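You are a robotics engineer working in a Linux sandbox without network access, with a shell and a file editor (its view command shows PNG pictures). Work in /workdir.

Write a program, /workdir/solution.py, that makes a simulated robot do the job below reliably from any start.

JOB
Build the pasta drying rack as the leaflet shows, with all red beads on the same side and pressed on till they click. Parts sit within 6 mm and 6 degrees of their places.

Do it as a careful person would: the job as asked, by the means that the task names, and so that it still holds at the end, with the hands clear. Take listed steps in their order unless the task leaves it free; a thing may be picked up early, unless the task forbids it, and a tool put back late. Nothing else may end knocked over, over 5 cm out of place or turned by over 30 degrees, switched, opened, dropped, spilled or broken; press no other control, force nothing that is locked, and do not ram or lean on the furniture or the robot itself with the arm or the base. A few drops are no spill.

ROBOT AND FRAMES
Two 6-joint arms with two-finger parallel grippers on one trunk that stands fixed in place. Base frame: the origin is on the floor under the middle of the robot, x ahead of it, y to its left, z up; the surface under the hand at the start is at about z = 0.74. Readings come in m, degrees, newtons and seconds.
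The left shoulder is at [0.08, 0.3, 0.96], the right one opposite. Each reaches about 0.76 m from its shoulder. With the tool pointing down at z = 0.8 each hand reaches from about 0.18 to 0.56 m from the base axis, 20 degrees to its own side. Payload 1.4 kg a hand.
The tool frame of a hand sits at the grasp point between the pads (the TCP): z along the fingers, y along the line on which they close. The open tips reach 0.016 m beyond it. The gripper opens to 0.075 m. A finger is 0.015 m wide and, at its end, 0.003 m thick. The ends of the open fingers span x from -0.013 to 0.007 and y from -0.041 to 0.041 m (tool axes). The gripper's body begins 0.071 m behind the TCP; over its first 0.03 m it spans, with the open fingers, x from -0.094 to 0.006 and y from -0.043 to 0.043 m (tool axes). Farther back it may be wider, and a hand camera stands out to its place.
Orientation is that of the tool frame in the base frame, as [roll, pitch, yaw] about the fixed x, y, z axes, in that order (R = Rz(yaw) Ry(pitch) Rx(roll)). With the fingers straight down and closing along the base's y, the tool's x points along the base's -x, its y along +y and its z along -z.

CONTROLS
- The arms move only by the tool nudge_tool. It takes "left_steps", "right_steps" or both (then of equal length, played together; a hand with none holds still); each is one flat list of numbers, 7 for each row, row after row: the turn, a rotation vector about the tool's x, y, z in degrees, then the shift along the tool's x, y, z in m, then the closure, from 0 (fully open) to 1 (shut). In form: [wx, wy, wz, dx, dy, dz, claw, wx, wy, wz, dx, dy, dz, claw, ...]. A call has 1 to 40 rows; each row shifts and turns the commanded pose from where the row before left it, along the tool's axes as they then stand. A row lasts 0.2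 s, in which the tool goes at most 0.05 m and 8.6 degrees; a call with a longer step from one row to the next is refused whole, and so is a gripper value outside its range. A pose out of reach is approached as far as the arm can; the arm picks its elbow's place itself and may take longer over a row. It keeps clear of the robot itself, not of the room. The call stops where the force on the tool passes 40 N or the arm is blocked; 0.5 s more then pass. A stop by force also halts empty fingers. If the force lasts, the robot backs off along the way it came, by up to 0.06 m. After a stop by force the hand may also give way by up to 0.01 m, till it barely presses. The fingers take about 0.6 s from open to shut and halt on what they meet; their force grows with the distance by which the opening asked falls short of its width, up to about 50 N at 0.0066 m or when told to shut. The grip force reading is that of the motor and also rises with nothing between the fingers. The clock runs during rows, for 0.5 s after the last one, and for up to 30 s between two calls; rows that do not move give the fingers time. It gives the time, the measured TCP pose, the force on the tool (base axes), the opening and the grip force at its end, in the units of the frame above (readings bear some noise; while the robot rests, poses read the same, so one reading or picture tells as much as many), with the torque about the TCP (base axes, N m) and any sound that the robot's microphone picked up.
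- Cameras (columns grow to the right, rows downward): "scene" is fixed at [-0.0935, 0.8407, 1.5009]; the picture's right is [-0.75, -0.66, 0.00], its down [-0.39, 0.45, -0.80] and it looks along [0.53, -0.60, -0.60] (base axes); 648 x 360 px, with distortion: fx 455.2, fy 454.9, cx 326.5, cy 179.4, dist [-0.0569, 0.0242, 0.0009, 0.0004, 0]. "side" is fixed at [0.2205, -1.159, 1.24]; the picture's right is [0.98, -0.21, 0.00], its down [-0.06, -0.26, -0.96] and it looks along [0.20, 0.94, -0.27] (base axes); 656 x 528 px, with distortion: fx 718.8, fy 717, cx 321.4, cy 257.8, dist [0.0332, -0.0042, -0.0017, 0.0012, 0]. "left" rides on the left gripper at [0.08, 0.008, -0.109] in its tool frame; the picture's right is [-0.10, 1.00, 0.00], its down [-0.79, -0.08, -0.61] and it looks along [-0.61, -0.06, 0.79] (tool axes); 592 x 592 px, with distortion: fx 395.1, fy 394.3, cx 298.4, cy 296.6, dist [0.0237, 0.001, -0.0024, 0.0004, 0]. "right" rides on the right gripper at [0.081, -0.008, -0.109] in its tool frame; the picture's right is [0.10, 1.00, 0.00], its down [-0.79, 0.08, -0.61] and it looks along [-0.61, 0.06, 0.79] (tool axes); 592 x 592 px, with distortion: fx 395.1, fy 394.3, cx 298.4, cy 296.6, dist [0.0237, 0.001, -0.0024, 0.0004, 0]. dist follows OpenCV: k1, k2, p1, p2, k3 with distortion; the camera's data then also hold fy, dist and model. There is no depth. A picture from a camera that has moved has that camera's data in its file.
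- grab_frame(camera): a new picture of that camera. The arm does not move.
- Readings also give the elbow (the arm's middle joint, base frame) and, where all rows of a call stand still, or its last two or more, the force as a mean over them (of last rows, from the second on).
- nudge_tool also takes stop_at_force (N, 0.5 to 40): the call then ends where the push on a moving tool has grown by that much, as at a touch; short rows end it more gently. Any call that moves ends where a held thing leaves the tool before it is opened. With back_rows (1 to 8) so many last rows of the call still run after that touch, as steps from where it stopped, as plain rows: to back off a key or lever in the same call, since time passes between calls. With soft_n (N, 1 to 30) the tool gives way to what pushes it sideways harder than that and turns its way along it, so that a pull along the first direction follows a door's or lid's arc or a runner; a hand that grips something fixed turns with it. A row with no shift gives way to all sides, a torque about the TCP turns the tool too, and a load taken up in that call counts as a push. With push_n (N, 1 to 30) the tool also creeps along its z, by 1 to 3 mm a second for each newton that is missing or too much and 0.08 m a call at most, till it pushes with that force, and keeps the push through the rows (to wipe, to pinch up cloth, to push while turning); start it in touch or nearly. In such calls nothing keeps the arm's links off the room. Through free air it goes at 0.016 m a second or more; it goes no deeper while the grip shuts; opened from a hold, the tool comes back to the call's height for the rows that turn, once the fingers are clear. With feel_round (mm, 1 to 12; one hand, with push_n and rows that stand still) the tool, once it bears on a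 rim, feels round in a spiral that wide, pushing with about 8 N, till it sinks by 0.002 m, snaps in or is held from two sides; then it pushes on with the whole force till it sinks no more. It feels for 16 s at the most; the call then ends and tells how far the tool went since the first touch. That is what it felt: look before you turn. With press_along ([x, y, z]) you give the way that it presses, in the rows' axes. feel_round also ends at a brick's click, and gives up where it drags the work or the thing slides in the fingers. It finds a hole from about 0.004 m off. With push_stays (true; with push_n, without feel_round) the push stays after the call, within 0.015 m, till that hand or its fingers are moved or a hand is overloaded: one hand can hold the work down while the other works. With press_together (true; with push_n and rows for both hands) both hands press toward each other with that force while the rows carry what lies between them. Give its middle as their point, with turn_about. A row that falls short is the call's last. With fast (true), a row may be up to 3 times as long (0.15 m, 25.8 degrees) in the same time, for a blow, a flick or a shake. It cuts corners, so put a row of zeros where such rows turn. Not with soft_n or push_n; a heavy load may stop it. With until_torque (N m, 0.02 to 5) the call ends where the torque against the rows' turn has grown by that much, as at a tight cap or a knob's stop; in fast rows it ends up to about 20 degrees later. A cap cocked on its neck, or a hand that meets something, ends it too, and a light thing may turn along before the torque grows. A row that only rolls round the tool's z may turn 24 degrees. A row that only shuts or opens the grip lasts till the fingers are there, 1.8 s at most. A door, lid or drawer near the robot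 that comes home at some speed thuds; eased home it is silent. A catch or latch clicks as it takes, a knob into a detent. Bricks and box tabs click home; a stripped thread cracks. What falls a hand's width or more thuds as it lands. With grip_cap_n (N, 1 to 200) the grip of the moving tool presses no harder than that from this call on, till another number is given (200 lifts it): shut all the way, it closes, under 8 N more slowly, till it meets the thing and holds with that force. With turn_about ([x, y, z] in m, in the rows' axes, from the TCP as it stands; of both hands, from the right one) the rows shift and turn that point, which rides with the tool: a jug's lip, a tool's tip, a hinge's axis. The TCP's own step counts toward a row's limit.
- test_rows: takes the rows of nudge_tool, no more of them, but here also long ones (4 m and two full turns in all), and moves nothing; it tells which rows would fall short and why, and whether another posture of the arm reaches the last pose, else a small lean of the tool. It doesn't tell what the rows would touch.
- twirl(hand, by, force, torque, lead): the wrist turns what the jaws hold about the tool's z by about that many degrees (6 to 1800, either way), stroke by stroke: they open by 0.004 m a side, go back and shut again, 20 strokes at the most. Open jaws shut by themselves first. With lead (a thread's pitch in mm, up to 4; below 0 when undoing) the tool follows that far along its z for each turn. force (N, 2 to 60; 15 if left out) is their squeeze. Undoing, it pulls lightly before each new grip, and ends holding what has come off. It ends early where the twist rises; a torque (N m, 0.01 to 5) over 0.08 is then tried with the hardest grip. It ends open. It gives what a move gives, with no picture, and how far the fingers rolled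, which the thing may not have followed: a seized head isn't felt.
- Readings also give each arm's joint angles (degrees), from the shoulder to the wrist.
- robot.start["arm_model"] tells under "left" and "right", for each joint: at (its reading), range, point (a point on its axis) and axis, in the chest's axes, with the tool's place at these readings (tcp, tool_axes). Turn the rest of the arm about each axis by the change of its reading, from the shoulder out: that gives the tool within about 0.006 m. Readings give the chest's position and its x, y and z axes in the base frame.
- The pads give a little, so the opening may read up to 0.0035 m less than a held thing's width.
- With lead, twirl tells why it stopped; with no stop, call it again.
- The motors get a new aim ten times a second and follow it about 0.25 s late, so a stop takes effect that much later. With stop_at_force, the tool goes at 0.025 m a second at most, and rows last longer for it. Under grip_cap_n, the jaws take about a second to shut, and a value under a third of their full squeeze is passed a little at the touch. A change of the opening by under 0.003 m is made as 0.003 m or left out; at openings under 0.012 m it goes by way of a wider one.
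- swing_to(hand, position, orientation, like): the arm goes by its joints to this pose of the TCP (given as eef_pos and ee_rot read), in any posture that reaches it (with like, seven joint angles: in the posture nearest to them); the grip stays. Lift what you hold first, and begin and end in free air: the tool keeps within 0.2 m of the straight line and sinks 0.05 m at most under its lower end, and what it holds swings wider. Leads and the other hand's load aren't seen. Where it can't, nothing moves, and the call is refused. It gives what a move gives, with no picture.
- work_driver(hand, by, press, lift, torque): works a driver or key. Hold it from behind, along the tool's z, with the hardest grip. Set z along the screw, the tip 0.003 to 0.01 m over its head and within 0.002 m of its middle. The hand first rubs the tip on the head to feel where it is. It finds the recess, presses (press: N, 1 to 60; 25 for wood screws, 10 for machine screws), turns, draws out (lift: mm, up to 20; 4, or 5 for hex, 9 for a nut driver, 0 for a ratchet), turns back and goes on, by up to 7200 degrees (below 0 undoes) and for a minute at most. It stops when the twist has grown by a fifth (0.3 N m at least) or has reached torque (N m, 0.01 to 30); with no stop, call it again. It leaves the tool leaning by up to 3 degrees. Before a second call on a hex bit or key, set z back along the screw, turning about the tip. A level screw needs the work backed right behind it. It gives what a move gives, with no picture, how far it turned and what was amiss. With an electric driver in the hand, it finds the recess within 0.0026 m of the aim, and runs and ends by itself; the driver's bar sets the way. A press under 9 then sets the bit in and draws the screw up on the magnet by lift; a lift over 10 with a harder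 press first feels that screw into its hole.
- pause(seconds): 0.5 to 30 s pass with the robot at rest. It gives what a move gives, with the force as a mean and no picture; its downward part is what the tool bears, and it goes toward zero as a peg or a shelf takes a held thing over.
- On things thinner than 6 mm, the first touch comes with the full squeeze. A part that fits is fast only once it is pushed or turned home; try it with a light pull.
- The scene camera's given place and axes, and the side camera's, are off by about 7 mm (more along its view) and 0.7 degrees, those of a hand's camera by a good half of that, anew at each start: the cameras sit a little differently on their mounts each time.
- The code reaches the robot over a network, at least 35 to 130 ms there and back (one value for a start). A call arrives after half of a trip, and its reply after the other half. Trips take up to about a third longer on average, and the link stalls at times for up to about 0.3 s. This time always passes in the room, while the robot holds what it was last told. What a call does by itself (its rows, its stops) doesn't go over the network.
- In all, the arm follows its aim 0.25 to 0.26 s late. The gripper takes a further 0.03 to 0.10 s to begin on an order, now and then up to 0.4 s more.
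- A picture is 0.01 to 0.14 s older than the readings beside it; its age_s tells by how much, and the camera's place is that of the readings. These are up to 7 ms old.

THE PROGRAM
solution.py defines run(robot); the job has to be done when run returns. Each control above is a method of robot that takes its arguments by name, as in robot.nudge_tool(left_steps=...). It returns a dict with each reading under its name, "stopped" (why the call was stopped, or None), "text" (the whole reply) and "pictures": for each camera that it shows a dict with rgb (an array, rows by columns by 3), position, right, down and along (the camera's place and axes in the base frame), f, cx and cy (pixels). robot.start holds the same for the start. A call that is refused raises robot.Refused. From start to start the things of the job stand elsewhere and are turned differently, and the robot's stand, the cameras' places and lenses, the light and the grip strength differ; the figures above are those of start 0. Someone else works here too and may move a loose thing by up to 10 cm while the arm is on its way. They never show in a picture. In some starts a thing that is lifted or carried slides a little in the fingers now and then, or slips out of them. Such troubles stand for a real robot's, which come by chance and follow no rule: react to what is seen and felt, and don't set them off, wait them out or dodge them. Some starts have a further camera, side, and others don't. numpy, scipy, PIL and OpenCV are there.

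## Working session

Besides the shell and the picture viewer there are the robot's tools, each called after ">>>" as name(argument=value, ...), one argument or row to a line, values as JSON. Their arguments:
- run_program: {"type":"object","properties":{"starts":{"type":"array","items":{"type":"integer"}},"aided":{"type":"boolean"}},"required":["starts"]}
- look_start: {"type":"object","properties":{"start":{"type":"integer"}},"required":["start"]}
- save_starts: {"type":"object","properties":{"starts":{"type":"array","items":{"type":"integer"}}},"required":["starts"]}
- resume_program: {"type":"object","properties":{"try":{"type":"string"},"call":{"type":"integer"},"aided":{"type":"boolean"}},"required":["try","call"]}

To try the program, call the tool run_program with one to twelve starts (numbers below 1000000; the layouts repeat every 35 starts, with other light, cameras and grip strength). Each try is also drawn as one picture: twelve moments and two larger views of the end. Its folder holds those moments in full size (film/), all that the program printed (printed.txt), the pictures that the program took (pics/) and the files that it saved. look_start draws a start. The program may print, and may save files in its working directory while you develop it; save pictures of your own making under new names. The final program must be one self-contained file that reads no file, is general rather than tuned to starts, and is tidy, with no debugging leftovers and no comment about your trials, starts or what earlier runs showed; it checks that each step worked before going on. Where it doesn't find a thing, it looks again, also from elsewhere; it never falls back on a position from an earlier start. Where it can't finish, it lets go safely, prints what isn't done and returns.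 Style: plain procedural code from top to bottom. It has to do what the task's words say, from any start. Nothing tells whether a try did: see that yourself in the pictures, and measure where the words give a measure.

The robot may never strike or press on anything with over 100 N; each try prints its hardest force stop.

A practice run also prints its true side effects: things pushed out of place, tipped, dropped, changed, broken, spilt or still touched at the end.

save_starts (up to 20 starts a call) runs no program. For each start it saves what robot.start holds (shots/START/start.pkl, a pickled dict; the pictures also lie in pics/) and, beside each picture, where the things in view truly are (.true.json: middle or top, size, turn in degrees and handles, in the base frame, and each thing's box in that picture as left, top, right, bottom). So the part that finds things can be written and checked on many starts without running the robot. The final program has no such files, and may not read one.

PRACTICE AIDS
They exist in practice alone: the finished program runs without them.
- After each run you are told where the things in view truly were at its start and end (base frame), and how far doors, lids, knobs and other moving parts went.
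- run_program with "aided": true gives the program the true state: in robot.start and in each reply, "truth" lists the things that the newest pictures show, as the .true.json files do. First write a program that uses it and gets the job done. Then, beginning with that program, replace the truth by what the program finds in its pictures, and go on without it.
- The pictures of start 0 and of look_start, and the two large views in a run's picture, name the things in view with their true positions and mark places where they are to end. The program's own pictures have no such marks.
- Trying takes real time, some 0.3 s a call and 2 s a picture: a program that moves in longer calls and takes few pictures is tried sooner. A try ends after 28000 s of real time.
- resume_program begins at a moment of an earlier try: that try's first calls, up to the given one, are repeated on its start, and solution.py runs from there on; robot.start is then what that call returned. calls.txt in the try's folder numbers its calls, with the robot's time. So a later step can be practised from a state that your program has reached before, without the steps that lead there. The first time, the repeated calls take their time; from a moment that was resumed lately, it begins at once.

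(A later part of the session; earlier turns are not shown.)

```bash
cd /workdir && ls && wc -l src/*.py && cat src/q_job.py
```

```text
__pycache__
build.sh
bundle.py
cal1.py
cal2.py
cal3.py
cal4.py
cal5.py
cal6.py
cal7.py
coll.py
core.py
dev.py
devtools.py
dry.py
e1.py
e2.py
final.py
inject_drop.py
kin.py
kin0.py
mkdev.sh
mont.py
o.sh
pics
plot.py
refit.py
runs
shares.py
shots
solution.py
src
src_033
src_034
src_039
src_040
src_044
src_049
start0
strip.py
sub.py
survey.py
t.py
t10.py
t11.py
t12.py
t13.py
t14.py
t15.py
t16.py
t17.py
t18.py
t19.py
t2.py
t20.py
t3.py
t4.py
t7.py
t8.py
t9.py
tmp
top.py
tr.py
v.py
v2.py
vis0.py
z.py
zoom.py
   118 src/a_geometry.py
    96 src/b_arms.py
   195 src/c_belief.py
    76 src/d_shapes.py
    80 src/e_room.py
   231 src/f_vision.py
   144 src/g_motion.py
    59 src/h_travel.py
   218 src/i_finding.py
   169 src/j_looking.py
   206 src/k_handling.py
    90 src/l_foot.py
   106 src/m_uprights.py
   132 src/n_tray.py
   275 src/o_rods.py
   133 src/p_beads.py
   116 src/q_job.py
  2444 total
# ---------------------------------------------------------------- the job

def look_around(found):
    """Takes pictures from where the arms are, then from the lookouts, till found(pictures) holds."""
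    pictures = [take_picture(camera) for camera in sorted(state['lenses'], key=lambda camera: camera != 'side')]
    if found(pictures):
        return True
    postures = {hand: lookouts(hand) for hand in HANDS}
    for count in range(0, 6, 2):
        for hand in HANDS:
            if not held(hand):
                for q in postures[hand][count:count + 2]:
                    travel(hand, q, 0.07)
                    pictures.append(take_picture(hand))
                park(hand)
                if found(pictures + [take_picture('scene')]):
                    return True
    return False


def find_lost(name, pictures):
    """Looks for a part wherever it may lie or lean, and at the poses that it last had."""
    def place(T):
        put(name, None, T, spread(12, 8))
        set_play(name, spread(1.5, 1))

    kind, (parent, T) = name.split()[0], frames[name].get('taken from', (name, np.eye(4)))
    last = [(1, picture, U) for U in (where(name), where(parent) @ T) for picture in pictures[-3:]]
    if kind == 'tray' and find(kind, pictures) or best_guess(name, last, place, pictures, 100):
        return True
    for tint, lying in itertools.product(TINTS[:2], RESTING[kind]):
        pattern = [(colour, wanted, apply(lying, np.array(points) * MM) / MM) for colour, wanted, points in PATTERNS[kind]]
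        guesses = [(weight, picture, U @ rot_z(turn) @ lying) for weight, picture, U in colour_guesses(pattern, pictures[-8:], tint)
                   for turn in range(0, 360, 45 if kind == 'bead' else 360)]
        if best_guess(name, guesses, place, pictures, 100):
            return True
    return False


def free_hand(hand):
    """Gets a hand out of where a step has left it."""
    name, way_out = held(hand), arms[hand].get('way out')
    if name and frames[name].get('bars'):
        leave_rod(name)
    elif name and arms[hand]['width'] < arms[hand]['held width'] * 0.5:
        log('DROPPED', name, where(name)[:3, 3])
        frames[name]['lost'] = True
        let_go(hand, name, None, arms[hand]['held width'] + 0.012, raised(where(hand), 0.04) if way_out is None else way_out)
        checkpoint('dropped')
    elif not name and way_out is not None:
        set_fingers(hand, max(0.033, arms[hand]['width']))
    withdraw(hand)


def recover(trouble):
    """Frees the hands, and finds out where things are now."""
    for hand in HANDS:
        free_hand(hand)
    lowest = lineage(trouble.name)[0] if isinstance(trouble, Unseen) and not carrier(trouble.name) else None
    if lowest in ['tray'] + UPRIGHTS + RODS + BEADS:
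        frames[lowest]['lost'] = True
    elif lowest and not look_around(lambda pictures: find_near(lowest, pictures)):
        raise Failed('the %s is not found again' % lowest)
    for name in [name for name in frames if frames[name]['lost']]:
        if not look_around(lambda pictures: find_lost(name, pictures)):
            raise Failed('the %s is not found again' % name)
        if name in RODS and depth_of(name) > 10 and where(name)[2, 3] > TABLE + 0.15:
            frames[name]['bars'] = 1


def attempt(step, *arguments):
    """Does a step, with a few more tries if it fails."""
    troubles = []
    while len(troubles) < 5:
        try:
            if troubles:
                recover(troubles[-1])
            return step(*arguments)
        except Failed as trouble:
            log('TROUBLE', trouble)
            checkpoint('trouble')
            troubles.append(trouble)
    raise troubles[-1]


def give_up():
    """Leaves the hands empty and clear of the things, as far as that can be done."""
    for hand in HANDS:
        try:
            free_hand(hand)
            if held(hand):
                set_down(hand)
            park(hand)
        except Failed as trouble:
            print('The %s hand is not clear: %s.' % (hand, trouble))


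def steps():
    return ([('finding the parts', survey), ('setting up the foot', set_up_foot)]
            + [('right upright', fit_upright, -1), ('left upright', fit_upright, 1), ('tray', place_tray, 3.5, 3.5, 4, 4.5)]
            + [('rod %d' % (index + 1), fit_rod, index) for index in range(6)]
            + [('bead %d' % (index + 1), fit_bead, index) for index in range(6)]
            + [('last look at the tray', place_tray, 6)] + [('clearing the %s hand' % hand, park, hand) for hand in HANDS])


def run(robot):
    begin(robot)
    to_do = steps()
    try:
        while to_do:
            attempt(*to_do[0][1:])
            to_do.pop(0)
        print('The rack is built.')
    except Failed as trouble:
        give_up()
        print('Stopped, as %s. Not done: %s.' % (trouble, ', '.join(step[0] for step in to_do)))
```

```bash
cd /workdir && cat src/g_motion.py && cat strip.py && cat build.sh
```

```text
# ---------------------------------------------------------------- moving against the joints' friction

KICK = np.array([2.4, 2.0, 1.7, 1.35, 1.5, 1.45])           # pulse that just moves a joint, in lags
KICK_GAIN = np.array([0.25, 0.55, 0.42, 0.35, 0.33, 0.36])  # step for each degree of pulse beyond that
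KICK_NOISE = np.array([0.12, 0.3, 0.15, 0.1, 0.07, 0.05])
LARGEST_KICK = 0.7


def friction(hand, q):
    """The command that leaves the joints free of strain at q, and by how much they trail a moving one."""
    own, load = torques(hand, q)
    lag = np.array([0.33, 0.33, 0.3, 0.75, 0.8, 0.7]) + np.array([0.108] * 3 + [0.2] * 3) * abs(own + load)
    return q - load / STIFFNESS - [0, 0.12, 0.12, 0, 0, 0] + arms[hand]['trim'], lag


def send(commands, fast=False):
    """Plays lists of commanded joint angles, one list for each hand that is to move."""
    swept = {hand: arms[hand].pop('swept', 0) for hand in commands}
    for first in range(0, max(map(len, commands.values())), 40):
        steps = {}
        for hand, path in commands.items():
            arm, rows = arms[hand], []
            arm['swept'] = swept[hand]
            for q in path[first:first + 40]:
                step = twist_of(inverse(arm['command']) @ tool_at(hand, q, True))
                step /= max(1, max(length(step[:3]) / 0.049, length(step[3:]) / 0.148) / (3 if fast else 1))
                turn, move = (step[3:] / DEG).round(2), step[:3].round(4)
                arm['command'] = arm['command'] @ from_twist(np.r_[move, turn * DEG])
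                rows += turn.tolist() + move.tolist() + [float(arm['closure'])]
            steps[hand + '_steps'] = rows
        take_readings(state['robot'].nudge_tool(fast=fast, **steps))
        state['heard'] += ''.join(line for line in state['reply']['text'].splitlines() if line.startswith('heard'))
        reason = state['reply']['stopped'] or next((key for key in state['reply'] if 'out of reach' in key), None)
        if reason:
            for hand in commands:
                reset_command(hand)
            raise Failed('the arm was stopped: ' + reason)


def reset_command(hand):
    """Sets the commanded pose to the present one."""
    reply = state['reply']
    arms[hand]['command'] = read_pose(reply, hand)
    try:
        take_readings(state['robot'].swing_to(hand=hand, position=list(reply[hand + '_eef_pos']),
                                              orientation=list(reply[hand + '_ee_rot'])))
    except state['robot'].Refused:
        pass


def leading(hand, path):
    """The commands for a list of true joint angles, each ahead by the joint's lag and backlash."""
    arm, commands, last, lead = arms[hand], [], true_joints(hand), np.zeros(6)
    slack = arm['slack']
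    for q in path:
        lead = np.clip(lead + (q - last) / 0.1, -1, 1)
        slack = np.clip(slack - BACKLASH * (q - last) / 0.1, -BACKLASH, BACKLASH)
        rest, lag = friction(hand, q - joint_errors(hand, q - joint_errors(hand, q)) + arm['slack'] - slack)
        commands.append(rest + lead * lag)
        last = q
    arm['swept'] = np.ptp([true_joints(hand)] + path, axis=0) > 0.6
    return commands + commands[-1:] * 2


def glide(hand, path):
    send({hand: leading(hand, path)})


def in_steps(corners, metres=0.035, degrees=5.0):
    """Joint angles along straight lines between the corners, in steps that begin and end gently."""
    path = []
    for a, b in zip(corners, corners[1:]):
        reach = abs(b - a) @ [0.5, 0.45, 0.35, 0.2, 0.15, 0.05] * DEG
        count = int(max(reach / metres, length(b - a) / degrees)) + 2
        even = np.arange(1, count + 1) / count
        path += [a + (b - a) * share for share in even - np.sin(2 * np.pi * even) / 20]
    return path


def straight(hand, start, goal, metres):
    """Joint angles along a straight line of the tool, and their least room to the limits."""
    step = twist_of(inverse(start) @ goal)
    count = int(max(length(step[:3]), length(step[3:]) * 0.25) / metres) + 1
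    found = [joints_for(hand, start @ from_twist(step * (i + 1) / count)) for i in range(count)]
    return [q for q, _ in found], min(room for _, room in found)


def slide(hand, goal, metres=0.01):
    """Moves the tool on a straight line, by so much in each row."""
    path, room = straight(hand, where(hand), goal, metres)
    if room < 0.5:
        raise NoWay('a place is out of reach')
    glide(hand, path)


def best_joint_steps(effect, miss):
    """The joint steps that leave the least miss, allowing for how unsure each joint's step is."""
    noise, best = length(effect.T), (np.inf, None)
    for used in itertools.product((False, True), repeat=6):
        used, steps = np.array(used), np.zeros(6)
        if used.any():
            part = effect[:, used]
            steps[used] = np.linalg.solve(part.T @ part + np.diag((0.05 * noise[used]) ** 2 + 0.05), part.T @ miss)
            unsure = np.hypot(KICK_NOISE, np.minimum(0.3 * abs(steps), 0.15)) * noise * used
            rest = abs(effect @ steps - miss)
            cost = np.sum(rest ** 2 + 100 * (rest - 0.7).clip(0) ** 2) + np.sum(unsure ** 2)
            if cost < best[0]:
                best = cost, steps
    return best[1]


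def kick(hand, steps):
    """Moves joints by small steps: a short pulse for the finest, a held command for the others."""
    arm = arms[hand]
    before = arm['q']
    rest, lag = friction(hand, before)
    pulsed = (steps != 0) & (abs(steps) < LARGEST_KICK)
    way = (steps > 0).astype(int), np.arange(6)
    held = np.where(pulsed, rest, rest + steps + np.sign(steps) * lag)
    peak = np.where(pulsed, rest + np.sign(steps) * (KICK * lag + arm['extra'][way]) + steps / KICK_GAIN, held)
    send({hand: [held, peak, held]}, fast=True)
    short = (steps - (arm['q'] - before)) * (steps != 0)
    arm['trim'] = np.clip(arm['trim'] + short * np.where(pulsed, 0.1 / KICK_GAIN, 0.4), -lag, lag)
    arm['extra'][way] = np.clip(arm['extra'][way] + 0.25 * short * np.sign(steps) * pulsed / KICK_GAIN, -0.5 * lag, 0.8 * lag)


def settle(hand, goal, tolerance, point=np.eye(4), tries=12, blend=np.eye(6)):
    """Brings a frame fixed on the tool to a goal, within a tolerance on the blended miss in that frame's axes."""
    weights = blend / tolerance[:, None]
    for left in range(tries, -1, -1):
        chain = links(hand, true_joints(hand))
        back = inverse(chain[6] @ point)
        miss = weights @ twist_of(back @ goal)
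        if abs(miss).max() < 1 or not left:
            return abs(miss).max() < 1
        kick(hand, best_joint_steps(weights @ adjoint(back) @ screws(chain) * DEG, miss))


def set_fingers(hand, width):
    """Opens or shuts the fingers to a width, with the arm at rest."""
    arms[hand]['closure'] = float(np.clip(1 - width / 0.075, 0, 1))
    send({hand: [friction(hand, arms[hand]['q'])[0]] * 5})


"""core.py -> final.py without the development lines"""
import ast,re,collections
src=open('/workdir/core.py').read().split('\n')
out=[l for l in src if not re.match(r'\s*(log|checkpoint)\(',l)]
text='\n'.join(out);tree=ast.parse(text)
assert not re.search(r'\b(log|checkpoint)\(',text.replace('np.log(',''))
uses=collections.Counter(n.id for n in ast.walk(tree) if isinstance(n,ast.Name) and isinstance(n.ctx,ast.Load))
for n in tree.body:
    names=[n.name] if isinstance(n,(ast.FunctionDef,ast.ClassDef)) else [x.id for t in n.targets for x in ast.walk(t) if isinstance(x,ast.Name) and isinstance(x.ctx,ast.Store)] if isinstance(n,ast.Assign) else []
    for k in names:
        if not uses[k] and k!='run': print('unused',k)
    if isinstance(n,ast.FunctionDef):
        ld={x.id for x in ast.walk(n) if isinstance(x,ast.Name) and isinstance(x.ctx,ast.Load)}
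        st={x.id for x in ast.walk(n) if isinstance(x,ast.Name) and isinstance(x.ctx,ast.Store)}|{a.arg for x in ast.walk(n) if isinstance(x,ast.arguments) for a in x.args}
        if st-ld-{'_'}: print('unused in',n.name,st-ld-{'_'})
open('/workdir/final.py','w').write(text)
print(len(out),'lines, longest',max(map(len,out)))
#!/bin/bash
cd /workdir; cat src/[a-z]_*.py | sed -e :a -e '/^\n*$/{$d;N;ba' -e '}' > core.py
```

```bash
cd /workdir && cat src/k_handling.py src/o_rods.py
```

```text
# ---------------------------------------------------------------- taking and leaving things

BACK = shift(0, 0, -0.06)
WEIGHTS = {'upright': ((0, 0, 0.16), 1.3), 'tray': ((0, 0, 0), 0.8), 'rod': ((0.11, 0, 0), 0.22)}


def raised(T, height):
    return shift(0, 0, height) @ T


def choose(options, width, ignore=(), most=np.inf):
    """Of options (cost, hand, tool poses, plan), the plan that best keeps the arm from its limits and from things."""
    around, fingers, rated = {hand: obstacles(hand, ignore, False) for hand in HANDS}, hand_balls(width), []
    for cost, hand, poses, plan in options:
        found = list(itertools.takewhile(lambda entry: entry[1] > 2, (joints_for(hand, T) for T in poses)))
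        if len(found) == len(poses):
            postures, rooms = zip(*found)
            cost += sum(math.exp(-room / 7) for room in rooms) + 3 * math.exp((2 - min(rooms)) / 2.5)
            rated.append((cost, hand, poses, postures, plan))
    least, best = most, None
    for cost, hand, poses, postures, plan in sorted(rated, key=lambda entry: entry[0]):
        for T, q in zip(poses, postures):
            if cost < least:
                balls = arm_balls(hand, q, fingers)
                # The farther a part is from the fingertips, the less exactly its place is known.
                room = (gaps(balls, around[hand]) / (0.002 + 0.06 * length(balls[:, :3] - T[:3, 3]).clip(0, 0.2))).min()
                cost += 2 * math.exp(-2 * room) if room > 0 else np.inf
        if cost < least:
            least, best = cost, plan
    log('choose', round(least, 2), len(rated))
    if best is None:
        raise NoWay('no arm can do it from there')
    return best


def park(hand):
    arms[hand]['closure'] = 1.0
    travel(hand, PARK[hand])


def go(hand, T, then=()):
    """Takes the tool to a pose, from where it will go on to others. An idle arm that is in the way is parked."""
    other, tool = OTHER[hand], tool_balls(hand)
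    q, room = joints_for(hand, T)
    if room < 0.5:
        raise NoWay('a place is out of reach')
    if not held(other):
        theirs = obstacles(hand)['arm']
        if min(between_arms(arm_balls(hand, joints_for(hand, U)[0], tool), theirs) for U in (T, *then)) < 0.03:
            park(other)
    try:
        travel(hand, q)
    except NoWay:
        if held(other):
            raise
        park(other)
        travel(hand, q)


def watch(hands, *names):
    """Looks with the hands' cameras, and makes sure that each thing is seen, and that nobody has moved it."""
    before, unseen = list(map(where, names)), look(hands, names)
    for name, T in zip(names, before):
        if name in unseen or length((where(name) - T)[:3, 3]) > 0.025 and not carrier(name):
            raise Unseen(name)


def approach(hand, name, grip, opening, tolerance, back=BACK):
    """Brings the open fingers round a thing; grip is the tool's pose in the thing's frame."""
    near = grip @ shift(*back[:3, 3] * 0.47)
    arms[hand].update(closure=1 - opening / 0.075, back=back)
    go(hand, where(name) @ grip @ back, [where(name) @ grip])
    watch([hand], name)
    arms[hand]['way out'] = where(name) @ grip @ back
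    slide(hand, where(name) @ near)
    watch([hand], name)
    settle(hand, where(name) @ near, tolerance * 2)
    slide(hand, where(name) @ grip, 0.006)
    settle(hand, where(name) @ grip, tolerance)
    watch([hand], name)
    if not settle(hand, where(name) @ grip, tolerance) and not settle(hand, where(name) @ grip, tolerance * 1.6):
        raise Failed('the fingers do not get round the ' + name)


def bear(hand, name):
    """Lets the arm allow for the weight of what it holds, or for none."""
    middle, weight = WEIGHTS.get(name and name.split()[0], ((0, 0, 0), 0))
    arms[hand]['load'] = apply(frames[name]['pose'] if name else np.eye(4), middle), np.array([0, 0, -weight])
    arms[hand]['trim'] = np.zeros(6)


def pinch(hand, name, width):
    set_fingers(hand, 0)
    arms[hand]['held width'] = arms[hand]['width']
    log('  width', arms[hand]['width'])
    if not max(width - 0.004, 0.001) < arms[hand]['width'] < width + 0.003:
        raise Unseen(name)


def clasp(hand, name, grip, flat):
    """Lets a thing that the fingers have pinched ride on the hand."""
    frames[name]['taken from'] = frames[name]['parent'], frames[name]['pose']
    set_play(name, spread([0.7, 1, 0.7], [1.5, 1, 1.5]), grip)
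    loosen(name, 1)
    attach(name, hand)
    insist(name, hand, np.eye(4), spread([50, 0.2, 50], [0.2 if flat else 50, 50, 0.2 if flat else 50]), grip)
    set_play(name, spread([2, 0.3, 2], [0.7, 3, 0.7]), grip)
    bear(hand, name)
    arms[hand]['way out'] = None


def let_go(hand, name, parent, opening, way_out):
    attach(name, parent)
    bear(hand, None)
    arms[hand]['way out'] = way_out
    set_fingers(hand, opening)


def withdraw(hand):
    """Takes a hand back out of the tight place that it is in, if any."""
    if arms[hand].get('way out') is not None:
        try:
            slide(hand, arms[hand]['way out'])
        except NoWay:
            back_off(hand)
        arms[hand]['way out'] = None


def holding(name, T):
    """The tool's pose that puts the held thing at T."""
    return T @ inverse(frames[name]['pose'])


def set_down(hand):
    """Puts what a hand holds back where it was taken from, or else down on what is below it."""
    name = held(hand)
    parent, T = frames[name]['taken from']
    try:
        go(hand, holding(name, raised(where(parent) @ T, 0.05)))
        look([hand], [name])
        for height in (0.036, 0.03, 0.025, 0.02):
            settle(hand, raised(where(parent) @ T, height), spread([0.6, 0.6, 1.5], 1), frames[name]['pose'])
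        goal = holding(name, where(parent) @ T)
    except NoWay:
        parent, tool, around = None, tool_balls(hand), obstacles(hand, other=False)
        goal = next(U for U in (raised(where(hand), -depth) for depth in np.arange(0, 1, 0.002))
                    if joints_for(hand, raised(U, -0.002))[1] < 1 or clearance(moved_balls(U, tool), around) < 0.002)
    slide(hand, goal, 0.005)
    let_go(hand, name, parent, arms[hand]['width'] + 0.012, where(hand) @ arms[hand]['back'])
    set_play(name, spread(1.5, 2))
    loosen(name, 1)
    withdraw(hand)


def miss_of(name, T, point=np.eye(4)):
    """How far a frame on a thing is from T, in mm and degrees."""
    return twist_of(inverse(T) @ where(name) @ point) / spread(1, 1)


def enter(hand, name, point, mouth, check, look_anew=None):
    """Puts a frame on the held thing into the opening at mouth(), whose x axis leads in. Joints that start from
    rest jerk, so it takes a run-up. Runs that end short of the opening show how to correct the aim."""
    aim, gains = np.zeros(6), itertools.chain([0.9, 0.6, 0.5], itertools.repeat(0.35))

    def tool_for(depth):
        return holding(name, mouth() @ shift(depth * MM, 0, 0) @ from_twist((aim + aside) * spread(1, 1)) @ inverse(point))

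    def run_to(depth):
        start, near = tool_for(-25), tool_for(-10)
        path = straight(hand, where(hand), start, 0.008)[0]
        glide(hand, path + path[-1:] + straight(hand, start, near, 0.005)[0] + straight(hand, near, tool_for(depth), 0.003)[0])

    def rehearse():
        run_to(-3)
        miss = miss_of(name, mouth() @ shift(-3 * MM, 0, 0), point)
        aim[:] = np.clip(aim - next(gains) * (miss - aside), [-5] * 3 + [-1] * 3, [5] * 3 + [1] * 3)

    def looked(pushed):
        check(pushed)
        return miss_of(name, mouth(), point)

    for attempt, (y, z) in enumerate(((0, 0), (0, 0), (0, 1.3), (0, -1.3), (1.3, 0), (-1.3, 0))):
        aside = np.array([0, y, z, 0, 0, 0])
        for _ in range(1 if attempt else 3):
            rehearse()
        if look_anew and attempt in (2, 4):
            look_anew(name)
        for _ in range(3):
            surprise = length((miss_of(name, mouth(), point) - looked(0))[1:3])
            log('  surprise', surprise.round(1))
            rehearse()
            if surprise < 0.8:
                break
        run_to(8)
        log('  pushed', miss_of(name, mouth(), point).round(1))
        miss = looked(1)
        log('  seen', miss.round(1), 'aim', aim.round(1))
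        if 1 < miss[0] < 5 and length(miss[1:3]) < 1.5:
            slide(hand, tool_for(11), 0.003)
            miss = looked(1)
            log('  seen', miss.round(1))
        if miss[0] > 5 and length(miss[1:3]) < 2.5:
            return
    raise Failed('the %s does not go in' % name)


# ---------------------------------------------------------------- the rods

TIP = shift(ROD_TIP * MM, 0, 0)
HOME = ROD_TIP - HEAD_HALF      # how far the tip lies beyond the first crossbar's outer face in the end
HALFWAY, NEAR_SECOND, THROUGH = 88, 188, 228       # where the grip may be changed, and before and in the second crossbar


def bars():
    """The right upright and the left one."""
    return sorted(UPRIGHTS, key=lambda name: where(name)[1, 3])


def hole(upright, index):
    """The mouth of a hole on a crossbar's right face, in the upright's frame, with x leading in. Hole 0 is farthest."""
    leftward = where(upright)[1, 0] > 0
    return rot_z(0 if leftward else 180) @ shift(-BAR_HALF * MM, HOLES[index] * MM, HOLE_HEIGHT * MM)


def rod_place(index, depth=HOME):
    """The pose of a rod whose tip is so many mm in, on the line through two holes."""
    first, second = (where(name) @ hole(name, index) for name in bars())
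    x = unit(second[:3, 3] - first[:3, 3])
    y = unit(np.cross(first[:3, 2], x))
    return pose(np.c_[x, y, np.cross(x, y)], first[:3, 3]) @ shift((depth - ROD_TIP) * MM, 0, 0)


def rod_in(index):
    """The rod that is meant for a hole."""
    return next((name for name in RODS if frames[name].get('hole') == index), None)


def bead_on(rod):
    return next((name for name in BEADS if frames[name]['parent'] == rod), None)


def depth_of(name):
    return HOME + miss_of(name, rod_place(frames[name]['hole']))[0]


def rod_at(name, depth):
    return rod_place(frames[name]['hole'], depth) @ rot_x(frames[name]['spin'])


def tie_rods():
    """Takes in that rods lie in the holes that they have gone through, however the crossbars have swayed."""
    for name in things():
        passed, place = frames[name].get('bars'), frames[name]['place']
        if passed == 2 and not carrier(name):
            state['cov'][place, place] += np.diag(spread([0, 10, 10], [0, 3, 3]) ** 2)
        for upright in bars()[:passed] if passed else ():
            middle = hole(upright, frames[name]['hole']) @ shift(BAR_HALF * MM, 0, -0.3 * MM)
            along = (inverse(where(name)) @ where(upright) @ middle)[0, 3]
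            insist(name, upright, middle, spread([1e3, 0.5, 0.5], 1e4), shift(along, 0, 0))


def shaken(times):
    """Allows for the rack and its parts having been pushed about."""
    loosen('foot', times * 0.4)
    for name in UPRIGHTS + [rod for rod in RODS if frames[rod]['parent'] == 'foot']:
        loosen(name, times)


def lay_rod(name, depth, unsure):
    """Takes in that a rod lies in its two holes, at a depth that is so many mm unsure."""
    put(name, 'foot', inverse(where('foot')) @ rod_place(frames[name]['hole'], depth), spread([unsure, 0, 0], 0))
    set_play(name, spread([1.5, 0, 0], 0))
    tie_rods()


def threading(index, last):
    """For each spin of the hand about the rod: the rod's poses on its way in, up to a depth."""
    places = [rod_place(index, depth) for depth in (-35, last / 2, last)]
    return {spin: [T @ rot_x(spin) for T in places] for spin in range(-120, 11, 10)}


def rod_grip(pitch, spin=0, along=-3):
    return rot_x(spin) @ shift(along * MM, 0, 0.003) @ rot_y(180 - pitch)


def pitch_cost(pitch):
    """A steep hand has room, but from too far behind its camera sees the rod's head in place of its shaft."""
    return abs(pitch - 30) / 40 + max(0, pitch - 35) / 8


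def grasp_rod(name, grip):
    approach('right', name, grip, 0.033, spread([1.2, 1, 1.2], [1.5, 2, 1]))
    pinch('right', name, 0.023 if grip[0, 3] < HEAD_HALF * MM else 0.012)
    clasp('right', name, grip, False)
    insist(name, 'right', inverse(grip) @ TIP, spread([50, 1, 50], 50), TIP)


def take_rod(index):
    """Takes a rod by its head, or by its shaft where the head lies too near the trunk. A fallen one is held higher up."""
    options, loose = [], [rod_in(index)] if rod_in(index) else [name for name in RODS if 'hole' not in frames[name]]
    for last, along, extra in ((THROUGH, -3, 0), (HALFWAY, -3, 2), (HALFWAY, 80, 2.5), (HALFWAY, 120, 3)):
        ways = threading(index, last)
        for name, pitch, spin in itertools.product(loose, range(-25, 51, 5), ways):
            grip, T = raised(rod_grip(pitch, 0, along), 0 if frames[name]['parent'] == 'cradle' else 0.005), where(name)
            poses = [T @ grip, T @ grip @ BACK, raised(T, 0.04) @ grip] + [U @ grip for U in ways[spin]]
            options.append((extra + pitch_cost(pitch) - T[1, 3], 'right', poses, (name, grip)))
    name, grip = choose(options, 0.033)
    grasp_rod(name, grip)
    frames[name].update(hole=index, bars=0)
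    slide('right', raised(where('right'), 0.04))
    watch(['right'], name)


def next_bar(name):
    return bars()[min(frames[name]['bars'], 1)]


def view_tip(name, anew=False):
    """Takes the left camera to where it sees a held rod's tip and the next hole."""
    ahead = [holding(name, rod_at(name, depth)) for depth in np.linspace(depth_of(name) - 25, HOME, 5)]
    arms['left']['closure'] = 1.0
    take_view('left', [name], next_bar(name), TIP, spread([1.5, 0.5, 0.5], 1), ahead, anew)


def look_at_tip_anew(name):
    view_tip(name, True)
    look(['left'], [name, next_bar(name)], False)


def check_rod(name, pushed):
    """Looks at a held rod and the next hole. Before a push, it looks from more sides till the tip's place is sure."""
    rubbed = max(pushed, 0.25 * frames[name]['bars'])
    loosen(name, 0.4 * rubbed)
    shaken(rubbed)
    watch(HANDS[::-1], name, next_bar(name))
    for _ in range(0 if pushed else 2):
        log('  doubt', (doubt(name, next_bar(name), TIP)[1:3] / MM).round(1))
        if length(doubt(name, next_bar(name), TIP)[1:3]) > 0.75 * MM:
            look_at_tip_anew(name)


def enter_hole(name, depth):
    enter('right', name, TIP, lambda: rod_at(name, depth) @ TIP, lambda pushed: check_rod(name, pushed), look_at_tip_anew)


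def advance(name, depth, new_view=False):
    slide('right', holding(name, rod_at(name, depth)), 0.006)
    if new_view:
        view_tip(name)
    check_rod(name, 0.7)
    log('  at', depth, miss_of(name, rod_at(name, depth) @ TIP, TIP).round(1))
    if length(miss_of(name, rod_at(name, depth))[:3]) > 13:
        raise Failed('the %s is stuck' % name)


def leave_rod(name):
    """Lets go of a rod that is through one crossbar or both."""
    depth, passed = min(HOME, depth_of(name)), frames[name]['bars']
    way_out = shift(*-where(name)[:3, 0] * 0.04) @ where('right') if passed == 2 else where('right') @ BACK
    let_go('right', name, bars()[0], 0.033, way_out)
    if passed == 2:
        lay_rod(name, depth, 1.5)
    else:
        set_play(name, spread([2, 0.5, 0.5], [0, 3, 3]), shift((ROD_TIP - depth + BAR_HALF) * MM, 0, 0))
        loosen(name, 2)
    withdraw('right')


def start_rod(name):
    """Puts a held rod through the first crossbar, and leaves it there if the grip does not suit the rest of the way."""
    by_head = inverse(frames[name]['pose'])[0, 3] < 2 * HEAD_HALF * MM
    frames[name]['spin'], last = choose([(extra, 'right', [holding(name, T) for T in way], (spin, last))
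                                         for last, extra in ((HALFWAY, 2), (THROUGH, 0))[:1 + by_head]
                                         for spin, way in threading(frames[name]['hole'], last).items()], 0.033)
    log('spin', frames[name]['spin'], last)
    before = holding(name, rod_at(name, -35))
    go('right', before, [holding(name, rod_at(name, depth)) for depth in (last / 2, last)])
    view_tip(name)
    check_rod(name, 1)
    arms['right']['way out'] = before
    enter_hole(name, 0)
    advance(name, 30)
    advance(name, HALFWAY)
    frames[name]['bars'] = 1
    if last == HALFWAY:
        leave_rod(name)


def retake_rod(name):
    """Takes the head of a rod that hangs in the first crossbar, and brings the rod into line."""
    watch(HANDS[::-1], name)
    frames[name]['spin'] = miss_of(name, rod_place(frames[name]['hole']))[3]
    places = [where(name), rod_at(name, NEAR_SECOND), rod_at(name, THROUGH)]
    grips = [(pitch_cost(pitch), rod_grip(pitch, spin)) for pitch in range(20, 71, 5) for spin in range(-90, 91, 10)]
    grasp_rod(name, choose([(cost, 'right', [places[0] @ grip @ BACK] + [T @ grip for T in places], grip)
                            for cost, grip in grips], 0.033, [name]))
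    view_tip(name)
    check_rod(name, 0.5)
    slide('right', holding(name, where(name) @ shift(min(0, NEAR_SECOND - depth_of(name)) * MM, 0, 0)), 0.004)
    advance(name, depth_of(name))


def finish_rod(name):
    """Puts a rod that is through the first crossbar through the second one, and leaves it there."""
    if not carrier(name):
        retake_rod(name)
    advance(name, NEAR_SECOND, True)
    enter_hole(name, 2 * SOCKET)
    frames[name]['bars'] = 2
    around, fingers = obstacles('right'), hand_balls(arms['right']['width'])
    ends = {depth: holding(name, rod_at(name, depth)) for depth in range(THROUGH, HOME + 3)}
    advance(name, max([THROUGH - 5] + [depth for depth, T in ends.items()
                                       if joints_for('right', T)[1] > 1 and gaps(moved_balls(T, fingers), around).min() > -0.003]))
    leave_rod(name)


def head_grips():
    """The tool's poses on the head of a rod in the rack, in the rod's frame."""
    return [rot_x(spin) @ shift(-0.009, 0, 0.002) @ rot_y(180 - pitch) for pitch in range(40, 91, 5) for spin in range(-150, 31, 10)]


def gauge_rods(names):
    """Looks at the heads of rods in the rack. As a head can be taken for its own far side, it tries several depths for each."""
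    shaken(1)
    take_view('right', names, bars()[0], np.eye(4), spread([0.5, 3, 3], 5))
    depths = {name: depth_of(name) for name in names}
    watch(['right'], bars()[0])
    picture = take_picture('right')
    for name in names:
        before, trials = snapshot(), []
        for depth in range(HOME - 2, HOME - 35, -5):
            restore(before)
            lay_rod(name, depth, 2.5)
            share = overall(observe(picture, [name]))
            trials.append((share - 0.001 * abs(depth_of(name) - depths[name]), snapshot()))
        restore(max(trials, key=lambda trial: trial[0])[1])


def push_home(name, beyond):
    """Pushes a rod's head toward the crossbar with the fingertips, aiming so many mm beyond its place."""
    def tool_for(grip, depth):
        return rod_place(frames[name]['hole'], HOME + depth - HEAD_HALF) @ shift(*-apply(grip, [-0.002, 0, 0.016])) @ grip

    clear = min(-40, depth_of(name) - HOME - 30)
    grip = choose([(press_cost('right', tool_for(grip, 0), where(name)[:3, 0]), 'right', [tool_for(grip, 0), tool_for(grip, clear)], grip)
                   for grip in head_grips()], 0.004, [name])
    arms['right']['closure'] = 0.95
    go('right', tool_for(grip, clear), [tool_for(grip, 0)])
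    watch(['right'], bars()[0])
    arms['right']['way out'] = tool_for(grip, clear)
    slide('right', tool_for(grip, beyond), 0.004)
    withdraw('right')
    lay_rod(name, HOME - 1, 5)


def push_rods_home():
    """Pushes back the rods without a bead that stand out, as they creep while the rack is worked on."""
    names = [name for name in RODS if frames[name]['parent'] == 'foot' and not bead_on(name)]
    for beyond, allowed in ((3, 6), (5, 7), (7, 8), (None, 11)):
        gauge_rods(names)
        log('home', *['%.0f' % (HOME - depth_of(name)) for name in sorted(names, key=lambda name: frames[name]['hole'])])
        out = sorted((name for name in names if depth_of(name) < HOME - allowed), key=depth_of)
        if not out:
            return
        for name in out if beyond else ():
            push_home(name, beyond)
    raise Failed('the %s does not go home' % out[0])


def fit_rod(index):
    """Threads a rod through both crossbars."""
    if not in_hand(RODS) and not (rod_in(index) and frames[rod_in(index)]['bars']):
        take_rod(index)
    name = rod_in(index)
    if frames[name]['bars'] == 0:
        start_rod(name)
    if frames[name]['bars'] == 1:
        finish_rod(name)
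    push_rods_home()
```

```bash
cd /workdir && cat src/a_geometry.py src/b_arms.py src/c_belief.py
```

```text
"""Builds the pasta drying rack: foot, uprights, tray, rods, beads.

A Kalman filter holds the poses of all things together with the errors of the arms and cameras.
It is fed by fitting the edges of the things' shapes to pictures. Lengths are in m, joint angles in
degrees, poses are 4 x 4 matrices, and twists are (shift, turn in rad).
"""
import contextlib
import itertools
import math

import cv2
import numpy as np
from scipy.spatial import ConvexHull
from scipy.spatial.transform import Rotation

MM = 0.001
DEG = math.pi / 180
TABLE = 0.74
HANDS = ('left', 'right')
OTHER = {'left': 'right', 'right': 'left'}

state = {}      # robot, last reply, covariance, random numbers
arms = {}       # per hand: readings, command, estimated errors
frames = {}     # per thing and camera: parent, pose in the parent, place in the covariance, shape


class Failed(Exception):
    """A step did not work."""


class NoWay(Failed):
    """An arm cannot get to a place; nothing has moved."""


class Unseen(Failed):
    """A thing is not where it was."""

    def __init__(self, name):
        super().__init__('the %s is not seen where it should be' % name)
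        self.name = name


# ---------------------------------------------------------------- geometry

def shift(x, y, z):
    return np.array([[1, 0, 0, x], [0, 1, 0, y], [0, 0, 1, z], [0, 0, 0, 1.0]])


def rot_x(angle):
    c, s = math.cos(angle * DEG), math.sin(angle * DEG)
    return np.array([[1, 0, 0, 0], [0, c, -s, 0], [0, s, c, 0], [0, 0, 0, 1]])


def rot_y(angle):
    c, s = math.cos(angle * DEG), math.sin(angle * DEG)
    return np.array([[c, 0, s, 0], [0, 1, 0, 0], [-s, 0, c, 0], [0, 0, 0, 1]])


def rot_z(angle):
    c, s = math.cos(angle * DEG), math.sin(angle * DEG)
    return np.array([[c, -s, 0, 0], [s, c, 0, 0], [0, 0, 1, 0], [0, 0, 0, 1]])


def pose(rotation, position):
    out = np.eye(4)
    out[:3, :3], out[:3, 3] = rotation, position
    return out


def inverse(T):
    return pose(T[:3, :3].T, -T[:3, :3].T @ T[:3, 3])


def apply(T, points):
    return np.asarray(points) @ T[:3, :3].T + T[:3, 3]


def length(v):
    return np.linalg.norm(v, axis=-1)


def unit(v):
    return np.asarray(v) / (length(v)[..., None] + 1e-12)


def from_twist(twist):
    return pose(cv2.Rodrigues(np.array(twist[3:], float))[0], twist[:3])


def twist_of(T):
    return np.r_[T[:3, 3], Rotation.from_matrix(T[:3, :3]).as_rotvec()]


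def adjoint(T):
    """Turns a twist in the frame T into one in the frame that T is given in."""
    x, y, z = T[:3, 3]
    out = np.zeros((6, 6))
    out[:3, :3] = out[3:, 3:] = T[:3, :3]
    out[:3, 3:] = np.array([[0, -z, y], [z, 0, -x], [-y, x, 0]]) @ T[:3, :3]
    return out


def spread(mm, degrees):
    """Six tolerances or deviations, from one or three in mm and one or three in degrees."""
    return np.r_[np.ones(3) * mm * MM, np.ones(3) * degrees * DEG]


def heading(T):
    return math.atan2(T[1, 0], T[0, 0]) / DEG


def on_table(x, y, yaw, height=0.0):
    return shift(x, y, TABLE + height) @ rot_z(yaw)


DOWN = rot_y(180)


# ---------------------------------------------------------------- the arms' kinematics

SHOULDER = {'left': shift(0.06, 0.3, 0.96), 'right': shift(0.06, -0.3, 0.96)}
FLANGE = shift(0.1663, 0, -0.044) @ rot_y(90)
LIMITS = np.array([[-148, -88, 2, -88, -88, -118], [148, 118, 175, 88, 88, 118]])
MASSES = ((1, 1.47, (0, 0, 0.132)), (2, 0.98, (0.122, 0, 0.03)), (3, 0.87, (0.066, 0, 0)), (5, 0.7, (0.075, 0, 0)))
STIFFNESS = np.array([80, 80, 80, 11, 11, 11]) * DEG        # N m per degree
BACKLASH = np.array([0.2, 0, 0, 0, 0.09, 0.09])


def mount(hand, as_read):
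    return SHOULDER[hand] if as_read else frames[hand + ' mount']['pose']


def links(hand, q, as_read=False):
    """Frames of the joints (base, shoulder, elbow, wrist pitch, wrist yaw, roll) and of the tool."""
    out = [mount(hand, as_read) @ rot_z(q[0])]
    out.append(out[-1] @ shift(0.02, 0, 0) @ rot_y(q[1]))
    out.append(out[-1] @ shift(0, 0, 0.264) @ rot_y(q[2] - 90))
    out.append(out[-1] @ shift(0.245, 0, 0.06) @ rot_y(q[3]))
    out.append(out[-1] @ shift(0.074, 0, 0) @ rot_z(q[4]))
    out.append(out[-1] @ rot_x(q[5]))
    out.append(out[-1] @ FLANGE)
    return np.array(out)


def tool_at(hand, q, as_read=False):
    return links(hand, q, as_read)[6]


def screws(chain):
    """The twist of each joint, as columns."""
    axes = chain[np.arange(6), :3, [2, 1, 1, 1, 2, 0]]
    return np.vstack([np.cross(chain[:6, :3, 3], axes).T, axes.T])


def joints_for(hand, T, as_read=False):
    """Joint angles for a tool pose, and how far they are from any limit (degrees, or mm of reach)."""
    last = inverse(mount(hand, as_read)) @ T @ inverse(FLANGE)
    base = math.atan2(last[1, 3], last[0, 3]) / DEG
    last = rot_z(-base) @ last
    yaw = math.asin(np.clip(last[1, 0], -1, 1)) / DEG
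    pitch = math.atan2(-last[2, 0], last[0, 0])
    roll = math.atan2(-last[1, 2], last[1, 1]) / DEG
    x, z = last[0, 3] - 0.02 - 0.074 * math.cos(pitch), last[2, 3] + 0.074 * math.sin(pitch)
    upper, fore = 0.264, math.hypot(0.245, 0.06)
    bend = math.acos(np.clip((x * x + z * z - upper ** 2 - fore ** 2) / (2 * upper * fore), -1, 1))
    shoulder = (math.atan2(x, z) - math.atan2(fore * math.sin(bend), upper + fore * math.cos(bend))) / DEG
    elbow = (bend + math.atan2(0.06, 0.245)) / DEG
    q = np.array([base, shoulder, elbow, (pitch / DEG - shoulder - elbow + 270) % 360 - 180, yaw, roll])
    both = np.array([q, q if as_read else q - arms[hand]['errors'][:6]])
    return q, min((both - LIMITS[0]).min(), (LIMITS[1] - both).min(), (upper + fore - math.hypot(x, z)) / MM)


def read_pose(reply, hand):
    return pose(Rotation.from_euler('xyz', reply[hand + '_ee_rot'], degrees=True).as_matrix(), reply[hand + '_eef_pos'])


def read_joints(reply, hand):
    """Joint angles, made finer than they are read by also using the tool's and the elbow's places."""
    a, side = reply[hand + '_joint angles'], 1 if hand == 'right' else -1
    q = np.array([side * a[0], a[1], a[3], a[4], side * (90 - a[5]), side * a[6]])
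    chain = links(hand, q, True)
    twists, scale = screws(chain), spread(0.1, 0.04)
    tool = adjoint(inverse(chain[6])) @ twists / scale[:, None]
    elbow = (adjoint(shift(*-chain[2, :3, 3])) @ twists)[:3] * [1, 1, 0, 0, 0, 0] / scale[0]
    misses = np.r_[twist_of(inverse(chain[6]) @ read_pose(reply, hand)) / scale,
                   (reply[hand + '_elbow'] - chain[2, :3, 3]) / scale[0], np.zeros(6)]
    return q + np.linalg.lstsq(np.vstack([tool, elbow, np.eye(6) / scale[3]]), misses, rcond=None)[0] / DEG


def torques(hand, q):
    """Joint torques from the arm's own weight, and from the load on the tool."""
    chain = links(hand, q)
    twists, own = screws(chain), np.zeros(6)
    for joint, mass, middle in MASSES:
        x, y, _ = apply(chain[joint], middle)
        own[:joint + 1] += twists[:, :joint + 1].T @ [0, 0, -1, -y, x, 0] * mass * 9.81
    point, force = arms[hand]['load']
    return own, twists.T @ np.r_[force, np.cross(apply(chain[6], point), force)]


def error_terms(hand, q):
    """How the joints' true angles depend on the arm's errors: offsets, passing errors, flex."""
    torque = sum(torques(hand, q))
    return np.c_[np.eye(6), np.eye(6), torque * [1, 1, 1, 0, 0, 0], torque * [0, 0, 0, 1, 1, 1]]


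def joint_errors(hand, q):
    return error_terms(hand, q) @ arms[hand]['errors'] + arms[hand]['slack']


def true_joints(hand):
    return arms[hand]['q'] + joint_errors(hand, arms[hand]['q'])


# ---------------------------------------------------------------- the belief about arms, cameras and things

PASSING = np.array([0.1, 0.05, 0.05, 0.1, 0.15, 0.1])      # deviation of the joints' passing errors


def grow_belief(deviations):
    """Makes room for more unknowns and tells where they are."""
    count = len(state['cov'])
    place = slice(count, count + len(deviations))
    state['cov'] = np.pad(state['cov'], (0, len(deviations)))
    state['cov'][place, place] = np.diag(np.square(deviations))
    return place


def put(name, parent, T, deviations, shape=None):
    """Sets a frame's pose in its parent (a frame, a hand or None) and forgets what was known of it."""
    if name not in frames:
        frames[name] = {'place': grow_belief(deviations), 'shape': shape}
    frames[name].update(parent=parent, pose=T, lost=False)
    state['cov'][frames[name]['place']] = state['cov'][:, frames[name]['place']] = 0
    set_play(name, deviations)
    loosen(name, 1)


def set_play(name, deviations, about=np.eye(4)):
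    """Tells how a frame may move in its parent, in the axes of a frame given in its own."""
    frames[name]['play'] = adjoint(about) * deviations


def loosen(name, times):
    """Allows for a frame having moved by so many times its play."""
    place, moves = frames[name]['place'], frames[name]['play'] * times
    state['cov'][place, place] += moves @ moves.T


def linearised(name):
    """The pose of a frame or hand in the base frame, and its twist as a function of the unknowns."""
    if name is None or name in HANDS:
        J = np.zeros((6, len(state['cov'])))
        if name is None:
            return np.eye(4), J
        chain = links(name, true_joints(name))
        J[:, arms[name]['place']] = screws(chain) @ error_terms(name, arms[name]['q']) * DEG
        return chain[6], J + linearised(name + ' mount')[1]
    T, J = linearised(frames[name]['parent'])
    T = T @ frames[name]['pose']
    J[:, frames[name]['place']] += adjoint(T)
    return T, J


def where(name):
    if name is None:
        return np.eye(4)
    if name in HANDS:
        return tool_at(name, true_joints(name))
    return where(frames[name]['parent']) @ frames[name]['pose']


def relative(name, other):
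    """The pose of a frame in another, and its twist in its own axes as a function of the unknowns."""
    (T, J), (U, K) = linearised(name), linearised(other)
    return inverse(U) @ T, adjoint(inverse(T)) @ (J - K)


def doubt(name, other, point=np.eye(4)):
    """Deviations of a frame fixed on one thing, relative to another thing."""
    H = adjoint(inverse(point)) @ relative(name, other)[1]
    return np.sqrt(np.diag(H @ state['cov'] @ H.T))


def attach(name, parent):
    """Lets a frame ride on another parent from now on."""
    T, H = relative(name, parent)
    change = np.eye(len(state['cov']))
    change[frames[name]['place']] = H
    state['cov'] = change @ state['cov'] @ change.T
    frames[name].update(parent=parent, pose=T)


def correct(step):
    for arm in arms.values():
        arm['errors'] = arm['errors'] + step[arm['place']]
    for frame in frames.values():
        frame['pose'] = frame['pose'] @ from_twist(step[frame['place']])


def insist(name, other, T, deviations, point=np.eye(4)):
    """Takes in that a frame fixed on a thing lies at T in another thing, within so much."""
    now, H = relative(name, other)
    miss = -twist_of(inverse(T) @ now @ point)
    H = adjoint(inverse(point)) @ H
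    turn = (inverse(T) @ now @ point)[:3, :3]
    H = np.vstack([turn @ H[:3], turn @ H[3:]])
    gain = state['cov'] @ H.T @ np.linalg.inv(H @ state['cov'] @ H.T + np.diag(np.square(deviations)))
    correct(gain @ miss)
    state['cov'] = state['cov'] - gain @ H @ state['cov']


def snapshot():
    return state['cov'].copy(), *({name: dict(entry) for name, entry in table.items()} for table in (arms, frames))


def restore(saved):
    state['cov'] = saved[0].copy()
    for table, entries in zip((arms, frames), saved[1:]):
        table.clear()
        table.update({name: dict(entry) for name, entry in entries.items()})


def carrier(name):
    """The hand that a frame rides on, or None."""
    while name is not None and name not in HANDS:
        name = frames[name]['parent']
    return name


def held(hand):
    return next((name for name in things() if frames[name]['parent'] == hand), None)


def in_hand(names):
    return next((name for name in names if carrier(name)), None)


def family(name):
    """A frame and all that ride on it."""
    return [name] + [part for child, frame in frames.items() if frame['parent'] == name for part in family(child)]


def lineage(name):
    """A frame and those that it rides on, the lowest first."""
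    return [] if name is None or name in HANDS else lineage(frames[name]['parent']) + [name]


def things():
    return [name for name, frame in frames.items() if frame['shape'] and not frame['lost']]


def posture():
    return {hand: (arm['q'], arm['slack'], arm['width']) for hand, arm in arms.items()}


def set_posture(new):
    """Tells the belief where the arms are, or were for a picture. Joints that moved have new passing errors."""
    for hand, arm in arms.items():
        moved = abs(new[hand][0] - arm['q'])
        arm['q'], arm['slack'], arm['width'] = new[hand]
        keep = np.exp(-np.maximum(moved - 0.04, 0) / [0.5, 3, 3, 3, 1.5, 1.5] - 0.01)
        passing = np.arange(6, 12) + arm['place'].start
        arm['errors'] = arm['errors'] * np.r_[np.ones(6), keep, 1, 1]
        state['cov'][passing] *= keep[:, None]
        state['cov'][:, passing] *= keep
        state['cov'][passing, passing] += (1 - keep ** 2) * PASSING ** 2


def take_readings(reply):
    """Takes in a reply. A joint's backlash lies behind its last move, which after a long sweep its command shows."""
    state['reply'], new = reply, {}
    for hand, arm in arms.items():
        q = read_joints(reply, hand)
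        pull = joints_for(hand, arm['command'], True)[0] - q
        slack = np.where(arm.pop('swept', 0), -BACKLASH * np.clip(pull / 0.15, -1, 1), arm['slack'] - (q - arm['q']))
        new[hand] = q, slack.clip(-BACKLASH, BACKLASH), reply[hand + '_width']
    set_posture(new)


def begin(robot):
    start = robot.start
    arms.clear()
    frames.clear()
    state.update(robot=robot, reply=start, cov=np.zeros((0, 0)), random=np.random.default_rng(0), lenses={}, heard='')
    for hand in HANDS:
        arms[hand] = {'q': read_joints(start, hand), 'command': read_pose(start, hand), 'closure': 0.0,
                      'width': start[hand + '_width'], 'slack': np.zeros(6), 'load': (np.zeros(3), np.zeros(3)),
                      'errors': np.r_[np.zeros(12), 0.03, 0.15], 'trim': np.zeros(6), 'extra': np.zeros((2, 6)),
                      'place': grow_belief(np.r_[0.45, 0.15, 0.15, 2.3, 2.3, 2.3, PASSING, 0.01, 0.25])}
        put(hand + ' mount', None, SHOULDER[hand], spread([1.6, 1.6, 1], [0.17, 0.17, 0]))
        # The readings are zeroed in the home posture: there the offsets turn the tool but don't shift it.
        home = shift(0.4, SHOULDER[hand][1, 3], 0.88)
        shifts = (adjoint(inverse(home)) @ screws(links(hand, joints_for(hand, home @ DOWN)[0])))[:3] * DEG
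        change = np.eye(len(state['cov']))
        change[frames[hand + ' mount']['place'], arms[hand]['place']][:3, :6] = -shifts
        state['cov'] = change @ state['cov'] @ change.T
    for camera, picture in start['pictures'].items():
        u, _, v = np.linalg.svd(np.column_stack([picture['right'], picture['down'], picture['along']]))
        T = pose(u @ v, picture['position'])
        state['lenses'][camera] = {key: picture[key] for key in ('f', 'cx', 'cy')}
        state['lenses'][camera].update(fy=picture.get('fy', picture['f']), dist=picture.get('dist', np.zeros(5)),
                                       size=picture['rgb'].shape[1::-1])
        if camera in HANDS:
            put(camera + ' camera', camera, inverse(read_pose(start, camera)) @ T, spread([2.9, 2.9, 6], 0.33))
        else:
            put(camera + ' camera', None, T, spread([7, 7, 12], 0.7))
```

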